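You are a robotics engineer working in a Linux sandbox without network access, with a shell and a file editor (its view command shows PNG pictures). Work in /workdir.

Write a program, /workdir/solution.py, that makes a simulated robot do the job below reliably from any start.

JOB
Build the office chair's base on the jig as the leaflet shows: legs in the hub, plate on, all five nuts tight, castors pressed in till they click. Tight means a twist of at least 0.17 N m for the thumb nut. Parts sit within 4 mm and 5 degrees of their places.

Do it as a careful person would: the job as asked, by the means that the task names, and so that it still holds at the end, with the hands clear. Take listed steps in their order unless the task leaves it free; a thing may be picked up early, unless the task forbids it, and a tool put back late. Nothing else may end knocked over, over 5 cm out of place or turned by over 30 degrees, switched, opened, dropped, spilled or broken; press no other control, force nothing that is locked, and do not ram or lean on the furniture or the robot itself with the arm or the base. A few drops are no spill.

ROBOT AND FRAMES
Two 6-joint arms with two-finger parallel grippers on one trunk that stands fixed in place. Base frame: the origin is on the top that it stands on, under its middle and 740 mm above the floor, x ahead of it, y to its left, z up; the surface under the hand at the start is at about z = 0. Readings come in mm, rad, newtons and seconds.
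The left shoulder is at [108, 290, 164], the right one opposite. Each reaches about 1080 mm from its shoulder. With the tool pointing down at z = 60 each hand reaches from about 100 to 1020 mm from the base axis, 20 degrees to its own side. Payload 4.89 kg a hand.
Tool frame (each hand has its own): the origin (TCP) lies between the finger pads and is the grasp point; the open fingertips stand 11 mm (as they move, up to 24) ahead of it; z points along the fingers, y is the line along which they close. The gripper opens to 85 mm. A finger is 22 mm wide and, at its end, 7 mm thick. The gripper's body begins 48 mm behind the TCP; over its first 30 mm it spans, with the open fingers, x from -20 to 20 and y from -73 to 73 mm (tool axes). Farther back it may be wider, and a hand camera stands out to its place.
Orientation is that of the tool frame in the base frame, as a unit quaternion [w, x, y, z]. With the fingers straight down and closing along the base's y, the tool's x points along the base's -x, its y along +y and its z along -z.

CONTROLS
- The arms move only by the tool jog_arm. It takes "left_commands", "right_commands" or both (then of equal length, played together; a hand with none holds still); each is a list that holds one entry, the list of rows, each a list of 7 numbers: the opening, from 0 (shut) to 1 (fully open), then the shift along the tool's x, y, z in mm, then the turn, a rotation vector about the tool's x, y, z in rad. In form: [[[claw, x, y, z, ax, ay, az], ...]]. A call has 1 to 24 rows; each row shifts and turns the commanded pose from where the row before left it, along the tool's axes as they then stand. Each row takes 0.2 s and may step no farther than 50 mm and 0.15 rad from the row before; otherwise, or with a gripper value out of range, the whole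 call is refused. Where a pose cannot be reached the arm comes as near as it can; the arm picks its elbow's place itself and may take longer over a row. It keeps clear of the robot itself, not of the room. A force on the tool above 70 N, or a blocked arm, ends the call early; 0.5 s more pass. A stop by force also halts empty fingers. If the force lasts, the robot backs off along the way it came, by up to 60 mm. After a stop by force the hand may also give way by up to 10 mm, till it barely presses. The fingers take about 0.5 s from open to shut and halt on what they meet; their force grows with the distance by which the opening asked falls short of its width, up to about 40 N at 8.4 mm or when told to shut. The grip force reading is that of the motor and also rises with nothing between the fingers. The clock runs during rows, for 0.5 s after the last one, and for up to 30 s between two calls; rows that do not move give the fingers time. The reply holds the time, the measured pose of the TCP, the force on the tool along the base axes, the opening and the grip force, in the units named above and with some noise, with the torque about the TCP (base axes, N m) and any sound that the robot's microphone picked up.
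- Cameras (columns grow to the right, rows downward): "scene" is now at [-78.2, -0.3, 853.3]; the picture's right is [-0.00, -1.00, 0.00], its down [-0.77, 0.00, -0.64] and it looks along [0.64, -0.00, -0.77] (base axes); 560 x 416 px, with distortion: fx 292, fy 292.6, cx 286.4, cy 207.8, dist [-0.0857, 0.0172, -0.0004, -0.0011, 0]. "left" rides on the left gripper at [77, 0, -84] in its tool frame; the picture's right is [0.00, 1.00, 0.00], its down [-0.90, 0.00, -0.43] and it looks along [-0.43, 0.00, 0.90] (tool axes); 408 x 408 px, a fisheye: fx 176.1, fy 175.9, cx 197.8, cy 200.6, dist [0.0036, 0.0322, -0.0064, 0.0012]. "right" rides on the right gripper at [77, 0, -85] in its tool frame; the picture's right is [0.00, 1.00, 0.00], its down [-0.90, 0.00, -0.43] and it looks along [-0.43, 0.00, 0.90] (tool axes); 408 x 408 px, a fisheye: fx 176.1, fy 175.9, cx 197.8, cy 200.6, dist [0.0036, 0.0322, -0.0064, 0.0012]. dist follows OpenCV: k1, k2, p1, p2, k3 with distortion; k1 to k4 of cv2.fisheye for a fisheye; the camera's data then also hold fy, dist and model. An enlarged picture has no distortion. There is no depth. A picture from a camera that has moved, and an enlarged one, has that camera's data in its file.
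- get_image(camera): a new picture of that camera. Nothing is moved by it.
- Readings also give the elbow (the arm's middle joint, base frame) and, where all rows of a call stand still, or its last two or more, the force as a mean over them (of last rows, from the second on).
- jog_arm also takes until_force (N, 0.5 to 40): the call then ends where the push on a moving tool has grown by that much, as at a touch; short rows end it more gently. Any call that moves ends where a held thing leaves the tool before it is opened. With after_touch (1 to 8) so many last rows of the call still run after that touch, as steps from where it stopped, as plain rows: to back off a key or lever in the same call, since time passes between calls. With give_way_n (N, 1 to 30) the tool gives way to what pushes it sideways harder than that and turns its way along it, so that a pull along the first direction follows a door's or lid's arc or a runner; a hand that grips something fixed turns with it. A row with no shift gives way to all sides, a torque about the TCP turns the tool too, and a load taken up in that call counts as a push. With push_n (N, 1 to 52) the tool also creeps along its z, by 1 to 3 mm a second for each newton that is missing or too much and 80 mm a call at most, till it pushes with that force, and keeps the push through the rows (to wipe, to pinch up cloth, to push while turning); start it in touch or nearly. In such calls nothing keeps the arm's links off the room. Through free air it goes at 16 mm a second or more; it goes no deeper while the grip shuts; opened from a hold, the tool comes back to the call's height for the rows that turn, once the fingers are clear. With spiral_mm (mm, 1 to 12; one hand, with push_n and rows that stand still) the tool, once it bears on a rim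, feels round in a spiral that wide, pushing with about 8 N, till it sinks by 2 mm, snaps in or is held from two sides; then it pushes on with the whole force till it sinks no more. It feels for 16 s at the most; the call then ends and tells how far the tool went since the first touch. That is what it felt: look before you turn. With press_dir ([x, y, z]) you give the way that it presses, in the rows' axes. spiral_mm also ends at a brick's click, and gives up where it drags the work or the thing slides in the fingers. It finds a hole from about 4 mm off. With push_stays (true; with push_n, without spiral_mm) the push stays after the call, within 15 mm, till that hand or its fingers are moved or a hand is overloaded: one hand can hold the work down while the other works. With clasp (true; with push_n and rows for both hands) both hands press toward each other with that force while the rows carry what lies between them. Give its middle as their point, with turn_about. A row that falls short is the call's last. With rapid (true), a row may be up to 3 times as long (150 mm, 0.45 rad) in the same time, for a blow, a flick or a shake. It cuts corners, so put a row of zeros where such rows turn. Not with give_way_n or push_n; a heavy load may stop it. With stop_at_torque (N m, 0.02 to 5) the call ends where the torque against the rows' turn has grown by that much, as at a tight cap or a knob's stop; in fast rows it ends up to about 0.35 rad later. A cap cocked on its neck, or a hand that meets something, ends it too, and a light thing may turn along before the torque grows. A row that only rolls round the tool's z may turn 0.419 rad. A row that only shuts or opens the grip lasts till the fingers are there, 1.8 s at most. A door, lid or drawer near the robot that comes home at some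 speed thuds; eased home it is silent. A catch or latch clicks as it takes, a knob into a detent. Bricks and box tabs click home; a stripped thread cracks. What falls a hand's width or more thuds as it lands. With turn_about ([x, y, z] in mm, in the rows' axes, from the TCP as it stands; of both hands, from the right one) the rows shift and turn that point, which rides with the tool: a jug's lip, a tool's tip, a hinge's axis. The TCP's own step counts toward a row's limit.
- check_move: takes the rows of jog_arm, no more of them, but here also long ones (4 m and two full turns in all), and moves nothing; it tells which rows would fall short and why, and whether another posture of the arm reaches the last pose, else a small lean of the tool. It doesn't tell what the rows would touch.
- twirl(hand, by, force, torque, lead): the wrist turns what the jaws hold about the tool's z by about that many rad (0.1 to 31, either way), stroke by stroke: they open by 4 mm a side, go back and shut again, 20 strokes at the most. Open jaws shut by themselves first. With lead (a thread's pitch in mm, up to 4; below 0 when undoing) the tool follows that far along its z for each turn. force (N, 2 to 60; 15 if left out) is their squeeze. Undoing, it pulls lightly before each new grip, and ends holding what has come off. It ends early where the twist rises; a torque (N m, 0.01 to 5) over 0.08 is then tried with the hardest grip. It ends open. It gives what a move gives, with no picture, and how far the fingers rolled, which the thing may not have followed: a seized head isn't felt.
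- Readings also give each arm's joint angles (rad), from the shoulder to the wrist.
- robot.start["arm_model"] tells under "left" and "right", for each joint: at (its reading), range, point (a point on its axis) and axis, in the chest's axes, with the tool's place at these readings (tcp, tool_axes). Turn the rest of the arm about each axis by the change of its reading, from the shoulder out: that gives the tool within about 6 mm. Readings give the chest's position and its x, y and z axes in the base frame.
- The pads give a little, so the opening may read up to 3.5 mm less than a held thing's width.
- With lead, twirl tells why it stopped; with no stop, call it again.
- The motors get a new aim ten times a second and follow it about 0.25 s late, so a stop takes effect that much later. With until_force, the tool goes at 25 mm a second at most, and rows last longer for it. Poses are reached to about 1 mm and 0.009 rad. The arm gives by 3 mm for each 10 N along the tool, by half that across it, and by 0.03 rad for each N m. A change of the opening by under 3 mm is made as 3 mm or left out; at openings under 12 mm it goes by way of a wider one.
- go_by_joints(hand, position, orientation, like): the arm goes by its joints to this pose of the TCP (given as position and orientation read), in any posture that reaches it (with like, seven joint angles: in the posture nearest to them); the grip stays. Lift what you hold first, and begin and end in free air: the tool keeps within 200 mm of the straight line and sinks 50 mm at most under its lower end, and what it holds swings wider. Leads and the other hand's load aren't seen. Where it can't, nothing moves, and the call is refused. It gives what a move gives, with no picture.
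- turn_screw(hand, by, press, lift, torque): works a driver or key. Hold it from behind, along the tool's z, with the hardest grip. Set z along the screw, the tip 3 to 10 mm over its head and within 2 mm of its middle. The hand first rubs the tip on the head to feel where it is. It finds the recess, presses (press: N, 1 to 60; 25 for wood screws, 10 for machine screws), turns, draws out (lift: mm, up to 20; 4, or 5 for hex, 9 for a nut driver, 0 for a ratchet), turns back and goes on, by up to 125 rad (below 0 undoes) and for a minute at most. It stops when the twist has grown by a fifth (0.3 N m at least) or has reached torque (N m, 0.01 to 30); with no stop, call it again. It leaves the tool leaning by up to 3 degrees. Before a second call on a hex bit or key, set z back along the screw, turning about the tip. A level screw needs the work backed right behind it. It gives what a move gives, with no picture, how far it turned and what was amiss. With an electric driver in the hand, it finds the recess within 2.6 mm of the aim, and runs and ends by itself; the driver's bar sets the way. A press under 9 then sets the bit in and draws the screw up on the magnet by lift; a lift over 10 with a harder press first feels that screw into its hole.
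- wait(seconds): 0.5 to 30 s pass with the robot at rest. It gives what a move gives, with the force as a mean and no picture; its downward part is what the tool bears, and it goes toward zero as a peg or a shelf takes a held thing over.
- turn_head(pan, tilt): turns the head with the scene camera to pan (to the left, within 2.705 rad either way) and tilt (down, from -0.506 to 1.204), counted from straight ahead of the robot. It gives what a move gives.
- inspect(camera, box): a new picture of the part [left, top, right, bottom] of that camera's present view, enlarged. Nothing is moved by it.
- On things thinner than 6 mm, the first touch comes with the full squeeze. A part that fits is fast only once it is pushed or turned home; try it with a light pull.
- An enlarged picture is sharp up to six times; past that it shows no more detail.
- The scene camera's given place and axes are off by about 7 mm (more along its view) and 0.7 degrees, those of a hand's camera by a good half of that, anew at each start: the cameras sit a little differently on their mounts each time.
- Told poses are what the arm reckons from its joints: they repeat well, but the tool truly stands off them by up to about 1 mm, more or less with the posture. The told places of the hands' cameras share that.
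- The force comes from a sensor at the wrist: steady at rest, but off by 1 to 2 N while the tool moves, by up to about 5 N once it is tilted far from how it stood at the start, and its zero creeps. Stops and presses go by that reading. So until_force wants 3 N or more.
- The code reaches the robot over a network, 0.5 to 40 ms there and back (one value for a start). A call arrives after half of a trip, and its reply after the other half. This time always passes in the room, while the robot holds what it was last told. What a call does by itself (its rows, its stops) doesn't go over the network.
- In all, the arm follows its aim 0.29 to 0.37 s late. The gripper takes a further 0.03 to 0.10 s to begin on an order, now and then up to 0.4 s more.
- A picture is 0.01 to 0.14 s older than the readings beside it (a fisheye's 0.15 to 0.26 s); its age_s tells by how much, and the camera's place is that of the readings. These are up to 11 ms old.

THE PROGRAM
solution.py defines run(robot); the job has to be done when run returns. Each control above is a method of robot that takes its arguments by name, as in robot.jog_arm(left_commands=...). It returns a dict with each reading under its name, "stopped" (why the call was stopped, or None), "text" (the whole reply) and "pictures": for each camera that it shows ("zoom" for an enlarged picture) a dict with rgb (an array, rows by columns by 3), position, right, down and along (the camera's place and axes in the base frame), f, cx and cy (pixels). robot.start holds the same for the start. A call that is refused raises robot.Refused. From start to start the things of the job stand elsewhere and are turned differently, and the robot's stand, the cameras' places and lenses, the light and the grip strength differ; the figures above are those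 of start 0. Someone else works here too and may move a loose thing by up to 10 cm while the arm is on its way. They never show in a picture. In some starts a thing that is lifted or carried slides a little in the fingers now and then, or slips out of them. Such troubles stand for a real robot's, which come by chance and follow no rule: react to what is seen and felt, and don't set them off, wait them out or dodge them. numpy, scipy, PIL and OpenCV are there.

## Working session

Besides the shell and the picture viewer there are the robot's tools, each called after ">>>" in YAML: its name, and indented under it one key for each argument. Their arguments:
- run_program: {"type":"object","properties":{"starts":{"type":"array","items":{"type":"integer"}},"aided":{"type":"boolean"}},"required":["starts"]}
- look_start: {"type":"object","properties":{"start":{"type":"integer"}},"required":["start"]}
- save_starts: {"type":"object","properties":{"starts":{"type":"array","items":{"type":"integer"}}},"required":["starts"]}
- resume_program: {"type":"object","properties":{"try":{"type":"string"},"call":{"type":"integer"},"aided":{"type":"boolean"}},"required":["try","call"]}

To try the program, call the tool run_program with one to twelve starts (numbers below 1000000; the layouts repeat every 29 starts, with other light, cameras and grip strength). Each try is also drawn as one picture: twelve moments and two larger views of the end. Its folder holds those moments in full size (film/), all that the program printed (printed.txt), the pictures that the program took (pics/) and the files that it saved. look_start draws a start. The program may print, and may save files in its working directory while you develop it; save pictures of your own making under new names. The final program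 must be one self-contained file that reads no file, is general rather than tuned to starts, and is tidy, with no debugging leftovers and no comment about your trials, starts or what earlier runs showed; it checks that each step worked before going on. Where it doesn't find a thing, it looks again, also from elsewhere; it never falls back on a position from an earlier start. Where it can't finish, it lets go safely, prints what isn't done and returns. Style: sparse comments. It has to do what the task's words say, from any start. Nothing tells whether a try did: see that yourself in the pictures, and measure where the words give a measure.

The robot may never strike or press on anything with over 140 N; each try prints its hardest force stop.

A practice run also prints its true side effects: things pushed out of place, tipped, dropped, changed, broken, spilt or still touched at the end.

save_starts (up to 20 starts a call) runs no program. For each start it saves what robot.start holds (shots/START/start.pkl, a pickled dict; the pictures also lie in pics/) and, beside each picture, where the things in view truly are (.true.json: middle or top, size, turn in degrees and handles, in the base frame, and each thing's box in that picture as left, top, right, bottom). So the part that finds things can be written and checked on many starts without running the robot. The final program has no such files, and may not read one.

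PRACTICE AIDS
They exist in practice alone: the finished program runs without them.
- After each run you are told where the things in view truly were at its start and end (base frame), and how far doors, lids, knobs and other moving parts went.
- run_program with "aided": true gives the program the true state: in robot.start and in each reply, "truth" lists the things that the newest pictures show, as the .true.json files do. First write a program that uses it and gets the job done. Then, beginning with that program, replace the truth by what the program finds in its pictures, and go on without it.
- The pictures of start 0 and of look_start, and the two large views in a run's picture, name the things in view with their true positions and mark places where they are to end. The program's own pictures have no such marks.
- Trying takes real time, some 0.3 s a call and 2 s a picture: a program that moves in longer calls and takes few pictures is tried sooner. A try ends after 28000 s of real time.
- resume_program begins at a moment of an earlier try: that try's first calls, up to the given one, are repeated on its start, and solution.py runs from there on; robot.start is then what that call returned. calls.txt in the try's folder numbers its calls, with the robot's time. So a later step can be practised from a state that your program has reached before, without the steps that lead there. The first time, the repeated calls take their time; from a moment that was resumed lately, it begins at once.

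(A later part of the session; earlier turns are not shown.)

```bash
cd /workdir/dev; ls; wc -l src/*.py; cat src/h_job.py
```

```text
build.py
cal.py
cal10L.npy
cal10R.npy
e1.py
e10.py
e11.py
e12.py
e13.py
e14.py
e2.py
e3.py
e4.py
e5.py
e6.py
e7.py
e8.py
e9.py
ed.py
f1.py
f2.py
f3.py
geo.py
hooks.py
leaflets.pkl
lf.py
lib.py
mk_layouts.py
mont.py
notwirl.py
o1.txt
o2.txt
s1.py
s2.py
s3.py
s4.py
shapes_fit.py
src
src_v1
src_v2
src_v3
src_v4
t1.py
t10.py
t11.py
t12.py
t13.py
t14.py
t15.py
t16.py
t17.py
t18.py
t19.py
t2.py
t20.py
t21.py
t22.py
t23.py
t24.py
t3.py
t4.py
t5.py
t6.py
t7.py
t8.py
t9.py
x0.py
x1.py
   80 src/a_geometry.py
  103 src/b_shapes.py
  130 src/c_models.py
  198 src/d_vision.py
  288 src/e_arm.py
  225 src/f_bench.py
  110 src/g_grasps.py
  512 src/h_job.py
 1646 total


# ---------------------------------------------------------------- handling

# entry: the height over its seat at which a part first meets it; play: the height from which it may be let go;
# focus, radius: what to look at while it is held
Joint = namedtuple("Joint", "entry play focus radius")
JOINTS = {LEG: Joint(39, 3.5, (60, 0, -15), 85), PLATE: Joint(10, 3.5, (0, 0, -5), 90),
          NUT: Joint(2, 5, (0, 0, 0), 50), CASTOR: Joint(22, 10, (8, 0, 10), 68)}
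THREAD = 5.3
TORQUE = 0.26


def name(thing):
    return KINDS[thing.shape].name if thing.shape in KINDS else "leaflet"


def seated(shape, pose, goal):
    step = untwist(inv(goal) @ pose)
    return norm(step[:2]) < 3.5 and -7 < step[2] < JOINTS[shape].play and np.degrees(norm(step[3:])) < 9


class Hands:
    """Looks at, takes, fits and lets go of single things."""

    def __init__(self, robot):
        self.bench = Bench(robot)

    def look_at(self, point, distance):
        """Surveys the bench around a point with whichever camera gets there."""
        bench = self.bench
        for arm in bench.arms[::1 if point[1] > 0 else -1]:
            if arm.regard(point, distance):
                return bench.survey(arm)

    def study(self, arm, thing):
        """Measures a loose thing from two sides; tells whether it is still there."""
        bench, kind = self.bench, KINDS[thing.shape]
        arm = next((arm for arm in (arm, arm.other) if arm.regard(thing.centre, kind.distance)), None)
        if arm is None:
            raise Trouble(f"no camera can be brought to the {kind.name}")
        bench.survey(arm)
        if thing not in bench.things:
            return False
        pictures = [arm.picture(thing.centre, thing.shape.radius + 12)]
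        if arm.regard(thing.centre, kind.distance, 30, unlike=pictures[0].eye):
            pictures.append(arm.picture(thing.centre, thing.shape.radius + 12))
        scenery = bench.around(thing)
        thing.pose, share, _ = likeliest([fit(thing.shape, thing.pose, pictures, (5, 5, 3, 5, 5, 10), scenery=scenery),
                                          bench.recognise(kind, thing.centre, pictures, scenery)])
        if share < SURE:
            bench.things.remove(thing)
        elif thing.shape is CASTOR:
            self.stand_up(thing)
        return share >= SURE

    def stand_up(self, castor):
        """A castor whose axle is where a socket would hold it stands upright in that socket."""
        for fifth in FIFTHS:
            socket = self.bench.hub.pose @ fifth @ SOCKET
            pose = socket @ turn("z", heading(inv(socket) @ castor.pose))
            offset = carry(castor.pose, AXLE) - carry(pose, AXLE)
            if norm(offset) < 10 and lean(castor.pose) < 20:
                castor.pose = shift(*offset) @ pose

    def glance(self, arm, thing, slack=(1.5, 1.5, 0.1, 0.3, 0.3, 1)):
        """Fits the thing to one picture; the slack is across and along the line of sight."""
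        picture = arm.picture(thing.centre, thing.shape.radius + 8)
        sight = Rotation.align_vectors([unit(thing.centre - picture.eye)], [[0, 0, 1]])[0].as_matrix()
        return fit(thing.shape, thing.pose, [picture], slack, (3, 1.5, 0.8), self.bench.around(thing), frame(thing.centre, sight))

    def approach(self, arm, thing, grasp):
        """Brings the open fingers round the thing, after a last look at it."""
        arm.claw = (grasp.width + PLAY) / 85
        arm.travel(thing.pose @ grasp.pose @ shift(z=-BACK))
        if thing.shape in KINDS:
            pose, share, _ = self.glance(arm, thing)
            if share < SURE:
                raise Trouble(f"the {name(thing)} is no longer where it was")
            thing.pose = pose
        if arm.line(thing.pose @ grasp.pose, stride=5, rest=1, until_force=8):
            arm.back_off()
            raise Trouble(f"the fingers met something by the {name(thing)}")

    def take(self, arm, thing, grasp):
        self.approach(arm, thing, grasp)
        arm.grip(0)
        arm.load, arm.hold, arm.grasp = thing, inv(grasp.pose), grasp
        if thing.shape in KINDS and abs(arm.width - grasp.width) > 5:
            arm.let_go()
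            raise Trouble(f"the fingers did not close well on the {name(thing)}")

    def lift(self, arm):
        if arm.line(shift(z=BACK) @ arm.aim, stride=5, until_force=14) and arm.holding:
            thing = arm.let_go()
            raise Trouble(f"the {name(thing)} is caught")
        arm.check_load()

    def measure_hold(self, arm):
        """Finds how the part sits in the fingers, where it may have slid; gives the picture."""
        arm.check_load()
        thing, joint, tool = arm.load, JOINTS[arm.load.shape], arm.pose
        picture = arm.picture(carry(tool @ arm.hold, joint.focus), joint.radius)
        pads = tool @ shift(z=fingertip(arm.width) - 12)

        def fitted(pose):
            return fit(thing.shape, pose, [picture], (1.5, 0.4, 1.5, 1, thing.shape.radius / 50, 1.5), (3, 1.5, 0.8), pivot=pads)

        found = fitted(tool @ arm.hold)
        if found.share < 0.65:
            slid = [pads @ shift(x, 0, z) @ turn("y", angle) @ inv(pads) @ tool @ arm.hold
                    for x, z, angle in itertools.product(range(-12, 13, 3), range(-9, 16, 3), range(-24, 25, 4))]
            slid = likeliest(map(fitted, search(thing.shape, slid, [picture], 0, 2.5)))
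            found = slid if slid.share > found.share + 0.12 else found
        if found.share < 0.4:
            raise Trouble(f"the {name(thing)} does not show clearly in the fingers")
        thing.pose, arm.hold = found.pose, inv(tool) @ found.pose
        return picture

    def hover(self, arm, place, height):
        """Holds the part over the place; gives the place as the hand's camera sees it."""
        for _ in range(3):
            before = arm.hold
            arm.travel(shift(z=height) @ place.pose @ inv(arm.hold))
            picture = self.measure_hold(arm)
            if np.max(np.divide(apart(before, arm.hold), (5, 6))) < 1:
                break
            grasp = Grasp(inv(arm.hold), arm.width, 0)
            if awkwardness(arm, [place.pose], [grasp], without(self.bench.things, arm.load)).min() == np.inf:
                raise Trouble(f"the {name(arm.load)} has slid too far in the fingers")
        base = place.base
        if base is None:
            return place.pose
        scenery = [thing for thing in self.bench.around() if thing.shape is not base.shape]
        pose, _, evidence = fit(base.shape, base.pose, [picture], (1.5, 1.5, 0.1, 0.05, 0.05, 0.3), (3, 1.5, 0.8), scenery,
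                                shift(*carry(place.pose, JOINTS[arm.load.shape].focus)))
        return pose @ inv(base.pose) @ place.pose if evidence > 15 else place.pose

    def set_down(self, arm, place):
        goal = self.hover(arm, place, 30) @ inv(arm.hold)
        arm.line(shift(z=-8) @ goal, stride=3, until_force=4)
        arm.let_go()

    def insert(self, arm, place):
        """Lowers the held part into its seat and feels for the way in where it bears on the rim."""
        entry, play, _, _ = JOINTS[arm.load.shape]

        def height():
            arm.check_load()
            return (inv(goal) @ arm.pose @ arm.hold)[2, 3]

        for _ in range(3):
            goal = self.hover(arm, place, entry + 16)
            arm.line(shift(z=entry + 5) @ goal @ inv(arm.hold), rest=1)
            arm.line(shift(z=-3) @ goal @ inv(arm.hold), stride=2.5 if entry > 5 else 1, until_force=5 if entry > 5 else 3)
            if height() > play and entry > play:
                arm.press(11, spiral_mm=4)
            if height() > play:
                self.measure_hold(arm)
            if height() <= play:
                return
            arm.line(shift(z=entry + 16 - height()) @ arm.aim, stride=5)
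        raise Trouble(f"the {name(arm.load)} does not go into its seat")

    def press_home(self, arm):
        """Presses the held castor ever harder, until it clicks or the fingers slip; tells whether it clicked."""
        self.bench.heard, heights = "", []
        for force in range(16, 53, 4):
            arm.press(force)
            heights.append(arm.pose[2, 3])
            clicked = "snap" in self.bench.heard or "click" in self.bench.heard
            if clicked or heights[-1] < heights[0] - 12:
                break
        arm.press(2)
        return clicked

    def twirl(self, arm, angle):
        """Turns the nut between the fingers until it resists or has made this angle; gives why it stopped."""
        rolled, stopped = 0.0, None
        while not stopped and rolled < abs(angle) - 1:
            reply = self.bench.call("twirl", hand=arm.side, by=float(np.sign(angle) * min(31, abs(angle) - rolled)),
                                    lead=float(np.sign(angle)), torque=TORQUE if angle > 0 else 2 * TORQUE)
            rolled, stopped = rolled + max(abs(reply.get("fingers rolled", 0)), 1), reply["stopped"]
        arm.aim = arm.pose
        arm.grip(24 + PLAY)
        arm.back_off()
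        return stopped or ""

    def tighten(self, nut, seat):
        """Runs the nut down its stud to the torque, and sees that it has come down on the plate."""
        bench = self.bench
        nut.pose = seat @ shift(z=np.clip((inv(seat) @ nut.pose)[2, 3], 0, THREAD)) @ turn("z", heading(inv(seat) @ nut.pose))
        grasps = [grasp for grasp in GRASPS[NUT] if lean(grasp.pose) > 179 and grasp.cost < 1]
        costs = [awkwardness(arm, [nut.pose], grasps, without(bench.things, nut))[0]
                 + norm(arm.solve(nut.pose @ np.array([grasp.pose for grasp in grasps]))[0] - arm.joints, axis=1) / 4
                 for arm in bench.arms]
        k, g = np.unravel_index(np.argmin(costs), np.shape(costs))
        if costs[k][g] == np.inf:
            raise Trouble("no hand gets straight over the thumb nut")
        arm = bench.arms[k]
        self.approach(arm, nut, grasps[g])
        above = nut.pose @ grasps[g].pose @ shift(z=-BACK)
        stopped = self.twirl(arm, 2 * np.pi * (THREAD + 2.5))
        arm.travel(above)
        picture = arm.picture(nut.centre, NUT.radius + 10)
        nut.pose, share, _ = likeliest([fit(NUT, nut.pose @ shift(z=-drop) @ turn("z", angle), [picture], (0.3, 0.3, 2, 0.5, 0.5, 8),
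                                            (2, 1.2, 0.8), bench.around(nut)) for drop in (0, 2.5, 5) for angle in (0, 15, 30)])
        if "torque" not in stopped or share < SURE:
            raise Trouble("the thumb nut did not come tight")
        if (inv(seat) @ nut.pose)[2, 3] > THREAD / 2:
            self.approach(arm, nut, min(grasps, key=lambda grasp: apart(nut.pose @ grasp.pose, above)[1]))
            self.twirl(arm, -2 * np.pi * (THREAD / 2 + 1))
            raise Trouble("the thumb nut stuck above the plate")

    def measure_leaflet(self):
        bench, pictures = self.bench, []
        for arm, y in ((bench.right, -80), (bench.left, 80)):
            if arm.regard(carry(bench.leaflet.pose, (50, y, 0)), 520):
                pictures.append(arm.picture())
        if pictures:
            bench.find_leaflet(pictures)

    def leaflet_move(self, goal):
        return plan(self.bench.arms, self.bench.things, [self.bench.leaflet], [Place(goal)], [], Counter())

    def slide_leaflet(self, goal):
        cost, leaflet, arm, grasp, _ = self.leaflet_move(goal)
        if cost == np.inf:
            raise Trouble("the leaflet is out of reach")
        self.take(arm, leaflet, grasp)
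        for pose in (shift(z=4) @ leaflet.pose, shift(z=4) @ goal, goal):
            if arm.line(pose @ grasp.pose, stride=5, until_force=8):
                break
        arm.let_go()
        self.measure_leaflet()
        if apart(leaflet.pose, goal)[0] > 15:
            raise Trouble("the leaflet did not slide to where it should")


# ---------------------------------------------------------------- the job

SWIVEL_COST = 40.0
ATTEMPTS = 7


class Job(Hands):
    def __init__(self, robot):
        super().__init__(robot)
        self.dislikes, self.move, self.leaflet_home = Counter(), None, None
        self.steps = [("finding the jig", self.get_bearings)]
        self.steps += [(f"leg {n}", self.fit_leg, FIFTHS[k]) for n, k in enumerate((1, 2, 0, 3, 4), 1)]
        self.steps += [("clamp plate", self.fit_plate)]
        self.steps += [(f"thumb nut {n}", self.fit_nut, FIFTHS[k]) for n, k in enumerate((0, 2, 4, 1, 3), 1)]
        self.steps += [(f"castor {n}", self.fit_castor, FIFTHS[k]) for n, k in enumerate((0, 4, 1, 3, 2), 1)]

    def get_bearings(self):
        bench = self.bench
        bench.find_jig()
        self.measure_leaflet()
        for arm in bench.arms:
            bench.calibrate(arm)
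        self.measure_leaflet()
        self.leaflet_home = bench.leaflet.pose
        for x, y in ((-20, 170), (-200, 380), (100, 400), (-30, -400)):
            self.look_at(carry(bench.jig.pose, (x, y, 0)), 380)
        self.look_for(*KINDS.values())

    def look_for(self, *kinds):
        """Goes over the table until no part of these kinds is missing."""
        bench = self.bench
        spots = list(carry(bench.jig.pose, box((-330, -90, 150), range(-480, 481, 240), [0])))
        point = carry(bench.jig.pose, (0, -400 if bench.missing(LEGS) else 400, 0))
        while spots and any(bench.missing(kind) for kind in kinds):
            spots.sort(key=lambda spot: -norm(spot - point))
            self.look_at(spots.pop(), 280)

    def fit_leg(self, fifth):
        self.mount(LEGS, [Place(self.bench.hub.pose @ fifth, self.bench.hub)]).loose = False

    def fit_plate(self):
        self.mount(PLATES, [Place(self.bench.hub.pose @ fifth, self.bench.hub) for fifth in FIFTHS]).loose = False

    def fit_nut(self, fifth):
        hub = self.bench.hub.pose
        seat = hub @ fifth @ STUD @ shift(z=3)
        nut = self.mount(NUTS, [Place(seat @ shift(z=THREAD) @ turn("z", angle), Thing(PLATE, hub)) for angle in range(0, 360, 15)])
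        self.tighten(nut, seat)
        nut.loose = False

    def fit_castor(self, fifth):
        """The wheels trail outward as the leaflet draws them, unless no arm can set them so."""
        bench, leg = self.bench, Thing(LEG, self.bench.hub.pose @ fifth)
        castor = self.mount(CASTORS, [Place(leg.pose @ SOCKET @ turn("z", angle), leg, SWIVEL_COST * (angle != 0))
                                      for angle in range(0, 360, 30)])
        # A grip on the wheels' flat faces squares the castor up, and it presses hardest.
        others = Counter({(arm, grasp): 10 for arm in bench.arms for grasp in GRASPS[CASTOR] if grasp.width != FLATS})
        seat = Place(castor.pose)
        self.move = cost, _, arm, grasp, _ = plan(bench.arms, bench.things, [castor], [seat], [], self.dislikes + others)
        if cost == np.inf:
            raise Trouble("no hand gets at the castor to press it")
        self.take(arm, castor, grasp)
        clicked = self.press_home(arm)
        arm.let_go()
        castor.pose, castor.loose = seat.pose, not clicked
        if not clicked:
            self.dislikes += others
            raise Trouble("the castor did not click")

    def mount(self, kind, goals):
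        """Brings a part of this kind to one of the goals, by as many moves as that takes."""
        for _ in range(10):
            move = self.next_move(kind, goals)
            if move is None:
                continue
            _, thing, arm, grasp, place = self.move = move
            final = any(place is goal for goal in goals)
            if final and seated(kind.shape, thing.pose, place.pose):
                thing.pose = place.pose
                return thing
            self.take(arm, thing, grasp)
            self.lift(arm)
            if place.base is None:
                self.set_down(arm, place)
                continue
            self.insert(arm, place)
            arm.let_go()
            thing.pose = place.pose
            if final:
                pose, share, _ = self.glance(arm, thing, (3, 3, 1.5, 1.5, 1.5, 20 if kind is NUTS else 3))
                if share < SURE or not any(seated(kind.shape, pose, goal.pose) for goal in goals):
                    raise Trouble(f"the {kind.name} does not lie in its seat")
                return thing
        raise Trouble(f"no {kind.name} could be brought to its seat")

    def next_move(self, kind, goals):
        """A move of a freshly measured part; None where the bench had to be changed or seen anew first."""
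        bench, future = self.bench, Thing(kind.shape, goals[0].pose)
        hindering = [thing for thing in bench.loose() if self.crowds(thing, future)]
        hindering += [thing for thing in bench.loose() if thing not in hindering and self.shuts_in(thing, future)]
        parts = [thing for thing in hindering if thing.shape is kind.shape][:1] or bench.loose(kind)
        if not parts:
            self.look_for(kind)
            if not bench.loose(kind):
                raise Trouble(f"a {kind.name} is missing")
            return None
        for thing in hindering:
            if thing not in parts:
                return self.put_aside(thing)
        move = self.best_move(bench.things, parts, goals)
        if move.cost > 2.5 * REGRASP_COST and self.make_room(move, parts, goals):
            return None
        if move.cost == np.inf:
            for thing in parts:
                self.study(bench.left if thing.centre[1] > 0 else bench.right, thing)
            raise Trouble(f"there is no way to take a {kind.name} to its seat")
        if not self.study(move.arm, move.thing):
            return None
        there = [goal for goal in goals if seated(kind.shape, move.thing.pose, goal.pose) and goal.cost < move.cost + 1]
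        move = self.best_move(bench.things, [move.thing], there or goals)
        return move if move.cost < np.inf else None

    def best_move(self, things, parts, goals):
        move = plan(self.bench.arms, things, parts, goals, [], self.dislikes)
        if move.cost < REGRASP_COST + 2:
            return move
        stops = self.open_places(parts[0], on_board=parts[0].shape is NUT) + self.free_sockets(parts)
        return plan(self.bench.arms, things, parts, goals, stops, self.dislikes)

    def crowds(self, thing, other):
        return gap(placed(thing.pose, thing.shape.skin()), [other]).min() < 6

    def shuts_in(self, thing, other):
        """Whether the thing would be much harder to take with the other beside it."""
        if gap(placed(thing.pose, thing.shape.skin()), [other], 130).min() > 120:
            return False
        grasps, fixed = GRASPS[thing.shape], [each for each in self.bench.things if not each.loose]
        now, later = (min(np.min(awkwardness(arm, [thing.pose], grasps, things) + [grasp.cost for grasp in grasps])
                          for arm in self.bench.arms) for things in (fixed, [*fixed, other]))
        return later > max(now + 3, 6)

    def open_places(self, thing, at_need=None, on_board=False):
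        """Ways to lay the thing steadily, or at need with this side up, on the open table or on the board between the legs."""
        bench, radius = self.bench, thing.shape.radius
        things = bench.around(thing) + [Thing(LEG, bench.hub.pose @ fifth) for fifth in FIFTHS]
        points = carry(bench.jig.pose, box(np.arange(radius - 195, 265 - radius, 25), np.arange(radius - 560, 610 - radius, 25), [0]))
        room = np.min([gap(np.c_[points + (0, 0, z), 0 * points[:, 0]], things, radius + 70) for z in (6, 40, 75)], axis=0) - radius
        spots = []
        for k in np.argsort(norm(points - thing.centre, axis=1) / 15 - room):
            if len(spots) < 3 and room[k] > 10 and all(norm(points[k] - spot) > 180 for spot in spots):
                spots.append(points[k])
        for fifth in FIFTHS * on_board:
            point = carry(bench.jig.pose @ fifth, (-170, 0, 12))
            if all(norm(other.centre - point) > other.shape.radius + radius + 20 for other in without(bench.loose(), thing)):
                spots.append(point)
        kind = KINDS[thing.shape]
        ups = [(up, 0) for up in kind.ups[:kind.steady]] + ([] if at_need is None else [(at_need, 8)])
        return [Place(shift(*spot) @ turn("z", angle) @ resting(thing.shape, up), cost=0.3 * rank + cost)
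                for rank, spot in enumerate(spots) for up, cost in ups for angle in range(0, 360, 60)]

    def free_sockets(self, parts):
        bench = self.bench
        taken = [thing.pose[:3, 3] for thing in bench.things if thing.shape is CASTOR and [thing] != parts]
        legs = [Thing(LEG, bench.hub.pose @ fifth) for fifth in FIFTHS if parts[0].shape is CASTOR]
        return [Place(leg.pose @ SOCKET @ turn("z", angle), leg) for leg in legs for angle in range(0, 360, 45)
                if all(norm(point - (leg.pose @ SOCKET)[:3, 3]) > 30 for point in taken)]

    def put_aside(self, thing):
        bench = self.bench
        if not self.study(bench.left if thing.centre[1] > 0 else bench.right, thing):
            return
        places = self.open_places(thing, thing.pose[2, :3])
        move = plan(bench.arms, bench.things, [thing], places, [], self.dislikes) if places else None
        if move is None or move.cost == np.inf:
            raise Trouble(f"a {name(thing)} lies in the way and cannot be taken")
        self.move = move
        self.take(move.arm, thing, move.grasp)
        self.lift(move.arm)
        self.set_down(move.arm, move.place)

    def in_the_way(self, goal):
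        """The things that the leaflet would run into if it were slid to the goal."""
        leaflet = self.bench.leaflet
        swept = placed(between(leaflet.pose, goal, np.linspace(0, 1, 12)), np.c_[LEAFLET.edges[:, :3], 0 * LEAFLET.edges[:, 0]])
        return [thing for thing in self.bench.around(leaflet)
                if gap(swept.reshape(-1, 4), [thing]).min() < min(5, gap(swept[0], [thing]).min() - 1)]

    def move_leaflet(self, goal):
        for thing in self.in_the_way(goal):
            if thing in self.bench.loose():
                self.put_aside(thing)
        self.slide_leaflet(goal)

    def make_room(self, move, parts, goals):
        """Slides the leaflet aside or moves a neighbour away where that makes the job much easier."""
        bench = self.bench
        others = without(bench.things, bench.leaflet)
        least, best, best_pose = self.best_move(others, parts, goals).cost, move.cost - REGRASP_COST, None
        for x, y in sorted(itertools.product((0, -25), range(-200, 201, 40)), key=lambda step: abs(step[1]) - 9 * step[0]):
            if best < least + 2 or least == np.inf or x and best_pose is not None:
                break
            pose = shift(*bench.jig.pose[:3, :2] @ (x, y)) @ self.leaflet_home
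            met = self.in_the_way(pose)
            if all(thing.loose for thing in met) and self.leaflet_move(pose).cost < np.inf:
                cost = self.best_move([*others, Thing(LEAFLET, pose)], parts, goals).cost + 3 * len(met)
                if cost < best - 1:
                    best, best_pose = cost, pose
        if best_pose is not None:
            self.move_leaflet(best_pose)
            return True
        if move.cost == np.inf:
            points = np.array([goals[0].pose[:3, 3], *(part.centre for part in parts)])
            neighbours = [thing for thing in bench.loose() if thing not in parts]
            for thing in sorted(neighbours, key=lambda thing: norm(points - thing.centre, axis=1).min())[:4]:
                if self.best_move(without(bench.things, thing), parts, goals).cost < np.inf:
                    self.put_aside(thing)
                    return True
        return False

    def lay_down(self, arm):
        """Lays what the hand holds on an open place, or lowers it where it is if it gets to none."""
        places = self.open_places(arm.load, -arm.hold[2, :3])
        costs = awkwardness(arm, [place.pose for place in places], [Grasp(inv(arm.hold), arm.width, 0)],
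                            without(self.bench.things, arm.load))[:, 0] + [place.cost for place in places]
        with contextlib.suppress(Trouble):
            if costs.min() < np.inf:
                arm.travel(shift(z=35) @ places[np.argmin(costs)].pose @ inv(arm.hold))
        arm.line(shift(z=-arm.aim[2, 3]) @ arm.aim, stride=3, until_force=4)
        arm.let_go()

    def recover(self):
        """Empties the hands and looks again at where the trouble was."""
        bench, move, self.move = self.bench, self.move, None
        for arm in bench.arms:
            if arm.load is bench.leaflet:
                arm.let_go()
            elif arm.holding:
                self.lay_down(arm)
            elif arm.load is not None:
                bench.things.remove(arm.load)
                arm.load = None
        if move:
            self.dislikes[move.arm, move.grasp] += 2
            self.look_at(move.arm.pose[:3, 3] * (1, 1, 0), 300)

    def attempt(self, label, action, *arguments):
        for _ in range(ATTEMPTS):
            try:
                self.recover()
                action(*arguments)
                self.dislikes, self.move = Counter(), None
                return True
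            except Trouble as trouble:
                print(f"{label}: {trouble}")
        return False

    def tidy_up(self):
        bench = self.bench
        if self.leaflet_home is not None and apart(bench.leaflet.pose, self.leaflet_home)[0] > 15:
            self.move_leaflet(self.leaflet_home)
        for arm in bench.arms:
            arm.claw = 1.0
            arm.make_way()


def run(robot):
    job = Job(robot)
    steps = job.steps
    while steps and job.attempt(*steps[0]):
        steps.pop(0)
    if not job.attempt("tidying up", job.tidy_up):
        steps.append(("tidying up",))
    print("Not done: " + ", ".join(step[0] for step in steps) if steps else "The base is built.")
```

```bash
cd /workdir/dev; cat src/a_geometry.py src/b_shapes.py src/c_models.py
```

```text
"""Builds the office chair's base on the jig: legs, clamp plate, thumb nuts, castors.

Lengths are in mm and poses are 4 x 4 matrices in the robot's base frame. Parts are found by fitting
edge models to the pictures, and every grasp and path is checked against a model of the bench.
"""
import contextlib
import itertools
from collections import Counter, namedtuple
from dataclasses import dataclass

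import cv2
import numpy as np
from scipy.optimize import least_squares
from scipy.spatial import ConvexHull
from scipy.spatial.transform import Rotation


class Trouble(Exception):
    """A step did not work."""


# ---------------------------------------------------------------- geometry

def shift(x=0.0, y=0.0, z=0.0):
    pose = np.eye(4)
    pose[:3, 3] = x, y, z
    return pose


def turn(axis, degrees):
    i, j = {"x": (1, 2), "y": (2, 0), "z": (0, 1)}[axis]
    c, s = np.cos(np.radians(degrees)), np.sin(np.radians(degrees))
    pose = np.eye(4)
    pose[i, i], pose[i, j], pose[j, i], pose[j, j] = c, -s, s, c
    return pose


def frame(position, rotation):
    pose = shift(*position)
    pose[:3, :3] = rotation
    return pose


def twist(vector):
    return frame(vector[:3], Rotation.from_rotvec(vector[3:]).as_matrix())


def untwist(pose):
    return np.r_[pose[:3, 3], Rotation.from_matrix(pose[:3, :3]).as_rotvec()]


def carry(pose, points):
    """Points (n, 3) moved by a pose, or by each of a stack of poses."""
    points = np.asarray(points, float)
    moved = points @ np.swapaxes(pose[..., :3, :3], -1, -2)
    return moved + (pose[..., :3, 3] if points.ndim == 1 else pose[..., None, :3, 3])


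def unit(vector):
    vector = np.asarray(vector, float)
    return vector / np.maximum(np.linalg.norm(vector, axis=-1, keepdims=True), 1e-9)


def heading(pose):
    return np.degrees(np.arctan2(pose[1, 0], pose[0, 0]))


def lean(pose):
    return np.degrees(np.arccos(np.clip(pose[..., 2, 2], -1, 1)))


def apart(a, b):
    """Distance and angle in degrees between two poses."""
    step = untwist(inv(a) @ b)
    return np.linalg.norm(step[:3]), np.degrees(np.linalg.norm(step[3:]))


inv = np.linalg.inv
norm = np.linalg.norm
DOWN = turn("y", 180)


# ---------------------------------------------------------------- shapes

def box(x, y, z):
    return np.array(list(itertools.product(x, y, z)), float)


def circle(centre, axis, radius, angles):
    """Points on a circle about a coordinate axis, with their outward directions."""
    k = "xyz".index(axis)
    outward = np.zeros((len(angles), 3))
    outward[:, (k + 1) % 3], outward[:, (k + 2) % 3] = np.cos(np.radians(angles)), np.sin(np.radians(angles))
    return np.asarray(centre, float) + radius * outward, outward


def drum(centre, axis, radius, ends, sides=16):
    along = np.eye(3)["xyz".index(axis)]
    rim = circle(centre, axis, radius, np.arange(sides) * 360 / sides)[0]
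    return np.vstack([rim + end * along for end in ends])


class Shape:
    """Convex solids for hiding and clearance, and the edges that show in a picture."""

    def __init__(self, spacing=4.0):
        self.spacing = spacing
        self.solids, self.tubes = [], []
        self.corners, self.edges = np.zeros((0, 3)), np.zeros((0, 9))

    def solid(self, points):
        hull = ConvexHull(points)
        self.solids.append((np.unique(hull.equations.round(5), axis=0), hull.min_bound, hull.max_bound))
        self.corners = np.vstack([self.corners, hull.points[hull.vertices]])
        self.centre = (self.corners.min(0) + self.corners.max(0)) / 2
        self.radius = norm(self.corners - self.centre, axis=1).max()
        return self

    def _samples(self, a, b):
        count = max(1, round(norm(b - a) / self.spacing))
        points = a + (b - a) * ((np.arange(count) + 0.5) / count)[:, None]
        return np.c_[points, np.tile(unit(b - a), (count, 1)), np.zeros((count, 3))]

    def line(self, *points, bright=(0, 0, 0)):
        """bright points to the lighter side where that is known."""
        points = np.array(points, float)
        rows = np.vstack([self._samples(a, b) for a, b in zip(points, points[1:])])
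        rows[:, 6:] = bright
        self.edges = np.vstack([self.edges, rows])

    def ring(self, centre, axis, radius, span=(0, 360), bright=0):
        """bright is 1 where the outside is known to be the lighter side, -1 for the inside."""
        turns = (span[1] - span[0]) / 360
        count = round(turns * max(12, 2 * np.pi * radius / self.spacing))
        points, outward = circle(centre, axis, radius, span[0] + 360 * turns * (np.arange(count) + 0.5) / count)
        tangents = np.cross(np.eye(3)["xyz".index(axis)], outward)
        self.edges = np.vstack([self.edges, np.c_[points, tangents, bright * outward]])

    def tube(self, a, b, radius, arc=(0, 0, 0)):
        """A round outline; where it is not a whole tube, arc points from the axis to its chord, in radii."""
        self.tubes.append((self._samples(np.array(a, float), np.array(b, float)), radius, np.array(arc)))

    def skin(self):
        """Points on the surface, as balls of no size."""
        points = np.vstack([self.corners[::1 + len(self.corners) // 60], self.edges[::1 + len(self.edges) // 60, :3]])
        return np.c_[points, np.zeros(len(points))]

    def hides(self, points, eye, skin=0.5):
        rays = eye - points
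        hidden = np.zeros(len(points), bool)
        for planes, _, _ in self.solids:
            height = points @ planes[:, :3].T + planes[:, 3] + skin
            rate = rays @ planes[:, :3].T + 1e-9
            crossing = -height / rate
            enter = np.where(rate < 0, crossing, 0).max(1).clip(0)
            hidden |= enter < np.where(rate > 0, crossing, 1).min(1).clip(None, 1)
        return hidden

    def outline(self, eye):
        """Rows of point, tangent and lighter side for the edges seen from eye, in the shape's frame."""
        rows = [self.edges]
        for samples, radius, arc in self.tubes:
            sight = eye - samples[0, :3]
            sight -= samples[0, 3:6] * (sight @ samples[0, 3:6])
            cosine = min(radius / max(norm(sight), 1e-6), 1.0)
            for side in (-1, 1):
                offset = cosine * unit(sight) + side * np.sqrt(1 - cosine ** 2) * np.cross(samples[0, 3:6], unit(sight))
                if offset @ arc >= arc @ arc:
                    rows.append(samples + np.r_[radius * offset, np.zeros(6)])
        rows = np.vstack(rows)
        return rows[~self.hides(rows[:, :3], eye)]

    def distance(self, points, reach):
        """A lower bound of the distance to the surface, below zero inside; looked at up to reach."""
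        distance = np.full(len(points), np.inf)
        near = np.flatnonzero(norm(points - self.centre, axis=1) < self.radius + reach)
        for planes, low, high in self.solids:
            outside = norm(np.maximum(low - points[near], points[near] - high).clip(0), axis=1)
            close = outside < reach[near]
            gap = (points[near[close]] @ planes[:, :3].T + planes[:, 3]).max(1)
            gap = np.where(gap > 0, np.maximum(gap, outside[close]), gap)
            distance[near[close]] = np.minimum(distance[near[close]], gap)
        return distance


# ---------------------------------------------------------------- the parts and the bench

FIFTHS = [turn("z", 72 * k) for k in range(5)]
HUB_TOP = 62.0
STUD = turn("z", 36) @ shift(57.3)
SOCKET = shift(253.1, 0, 20.7)
AXLE = np.array([20.0, 0.0, 35.0])


def leg_shape():
    """In the hub's frame, as mounted along x."""
    shape = Shape(5)
    cuts = [(38.8, 18.5, 0, -39), (75.8, 12, 0, -39), (93.3, 24, 1.9, -29.4), (240.8, 17.75, 13.3, -5.1)]
    for pair in zip(cuts, cuts[1:]):
        shape.solid(np.vstack([box([x], [-half, half], [top, foot]) for x, half, top, foot in pair]))
    socket = SOCKET[:3, 3]
    shape.solid(drum(socket, "z", 17.8, (-25, 0)))
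    shape.ring(socket, "z", 17.8)
    shape.ring(socket, "z", 5.6, bright=1)
    shape.tube(socket - (0, 0, 20), socket, 17.8)
    shape.line((38.8, -18.5, 0), (38.8, 18.5, 0))

    def deck(x, y):
        return x, y, np.interp(x, (93.3, 240.8), (1.9, 13.3))

    for side in (-1, 1):
        shape.line(*[(x, side * half, top) for x, half, top, _ in cuts])
        shape.line(*[(x, side * half, foot) for x, half, _, foot in cuts])
        shape.line((38.8, side * 18.5, 0), (38.8, side * 18.5, -39))
        shape.line(deck(98.2, side * 15), deck(228.3, side * 15), bright=(0, side, 0))
        for near in 98.2 + 33.08 * np.arange(4):
            far = near + 30.88
            shape.line(deck(near, side * 2), deck(near, side * 13), bright=(-1, 0, 0))
            shape.line(deck(far, side * 2), deck(far, side * 13), bright=(1, 0, 0))
    return shape


def plate_shape():
    shape = Shape(5)
    shape.solid(drum((0, 0, 0), "z", 74, (0, 3), 30)).solid(drum((0, 0, 0), "z", 28, (3, 17)))
    shape.ring((0, 0, 3), "z", 74)
    shape.ring((0, 0, 17), "z", 28)
    shape.ring((0, 0, 17), "z", 25)
    for fifth in FIFTHS:
        shape.ring(carry(fifth @ STUD, (0, 0, 3)), "z", 3.5)
    return shape


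def nut_shape():
    shape = Shape(2)
    shape.solid(drum((0, 0, 0), "z", 11.6, (9.5, 21))).solid(drum((0, 0, 0), "z", 6.7, (0, 9.5)))
    angles = np.arange(33) * 360 / 32
    lobes = circle((0, 0, 0), "z", 11.75 + 0.55 * np.cos(np.radians(8 * angles))[:, None], angles)[0]
    for height in (9.5, 21):
        shape.line(*(lobes + (0, 0, height)))
    shape.ring((0, 0, 0), "z", 6.7)
    shape.tube((0, 0, 0), (0, 0, 9.5), 6.7)
    return shape


def castor_shape():
    """From the collar's seat, z toward the wheels and y along their axle."""
    shape = Shape(3)
    hood = circle(AXLE, "y", 28.5, np.linspace(93, 242, 7))[0]
    for side in (-1, 1):
        across = np.array([0, side, 0])
        shape.solid(np.vstack([drum(AXLE, "y", 25, (12 * side, 17 * side), 20), drum(AXLE, "y", 23.2, (7.4 * side, 24 * side), 20)]))
        shape.ring(AXLE + 24 * across, "y", 23.3, bright=-1)
        shape.ring(AXLE + 24 * across, "y", 17.6, bright=1)
        shape.ring(AXLE + 22 * across, "y", 28.5, (93, 242))
        shape.ring(AXLE + 7.4 * across, "y", 23.1, (-80, 80))
        shape.tube(AXLE + 9.5 * across, AXLE + 21.5 * across, 24.8)
    shape.solid(np.vstack([hood + (0, 22, 0), hood - (0, 22, 0)]))
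    shape.tube(AXLE - (0, 22, 0), AXLE + (0, 22, 0), 28.5, arc=(hood[[0, -1]].mean(0) - AXLE) / 28.5)
    for end in (*hood[[0, -1]], *circle(AXLE, "y", 26, (93, 242))[0]):
        shape.line(end - (0, 22, 0), end + (0, 22, 0))
    shape.solid(drum((0, 0, 0), "z", 5.5, (-22, 0), 10)).solid(drum((0, 0, 0), "z", 8.4, (0, 33), 10))
    shape.tube((0, 0, -19), (0, 0, 0), 5.5)
    shape.tube((0, 0, 2), (0, 0, 26), 8.3)
    for height, radius in ((-22, 3.8), (2, 8.3)):
        shape.ring((0, 0, height), "z", radius)
    return shape


def hub_shape():
    """From the middle of its top."""
    shape = Shape(4)
    shape.solid(drum((0, 0, 0), "z", 74, (-HUB_TOP, -40), 20))
    shape.solid(np.vstack([carry(fifth, box([38.3], [-19.2, 19.2], [-40, 0])) for fifth in FIFTHS]))
    shape.ring((0, 0, -3.8), "z", 23.1)
    for k, fifth in enumerate(FIFTHS):
        shape.line(*carry(fifth, [(72.8, -13.3, 0), (38.3, -19.2, 0), (38.3, 19.2, 0), (72.8, 13.3, 0)]))
        shape.ring((0, 0, 0), "z", 74, (72 * k + 10.4, 72 * k + 61.6))
        wedge = np.vstack([circle((0, 0, 0), "z", 74, np.linspace(10.4, 61.6, 5))[0],
                           circle((0, 0, 0), "z", 42.8, [26.6, 45.4])[0]])
        shape.solid(carry(fifth, np.vstack([wedge, wedge - (0, 0, 40)])))
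        shape.solid(carry(fifth @ STUD, drum((0, 0, 0), "z", 3, (0, 10), 6)))
    return shape


def jig_shape():
    """The board, its five blocks and the strip beside it, from the table under the hub."""
    shape = Shape(12)
    shape.solid(np.vstack([carry(fifth, box([-218], [-150, 150], [0, 12])) for fifth in FIFTHS]))
    for fifth in FIFTHS:
        shape.solid(carry(fifth, box([206, 241], [-20, 20], [12, 47])))
        shape.line(*carry(fifth, [(-218, -140, 12), (-218, 140, 12)]))
    return shape.solid(box([-223, 156], [316, 354], [0, 28.5]))


def leaflet_shape():
    """The leaflet on its stand, from the middle of its lower edge."""
    shape = Shape(14)
    shape.solid(np.vstack([box([0, -3], [-210, 210], [4]), box([-151, -154], [-210, 210], [263])]))
    shape.solid(box([-190, 0], [-210, 210], [0, 4]))
    shape.line((0, -210, 4), (-151, -210, 263), (-151, 210, 263), (0, 210, 4), (0, -210, 4))
    shape.line((-20, -210, 4), (-190, -210, 4), (-190, 210, 4), (-20, 210, 4))
    for side in (-131, 131):
        shape.solid(np.vstack([box([-180, 0], [side - 1, side + 1], [4]), box([-122], [side - 1, side + 1], [205])]))
        shape.line((-40, side + np.sign(side), 4), (-180, side + np.sign(side), 4))
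    return shape


LEG, PLATE, NUT, CASTOR = leg_shape(), plate_shape(), nut_shape(), castor_shape()
HUB, JIG, LEAFLET = hub_shape(), jig_shape(), leaflet_shape()
ROOM = Shape().solid(box([-2000, 2000], [-2000, 2000], [-100, 0])).solid(box([-2000, 2000], [-900, -630], [0, 2000]))
MAST = Shape().solid(box([-160, 20], [-60, 60], [0, 950]))
PARKED = Shape().solid(box([270, 510], [-480, -235], [365, 700]))
```

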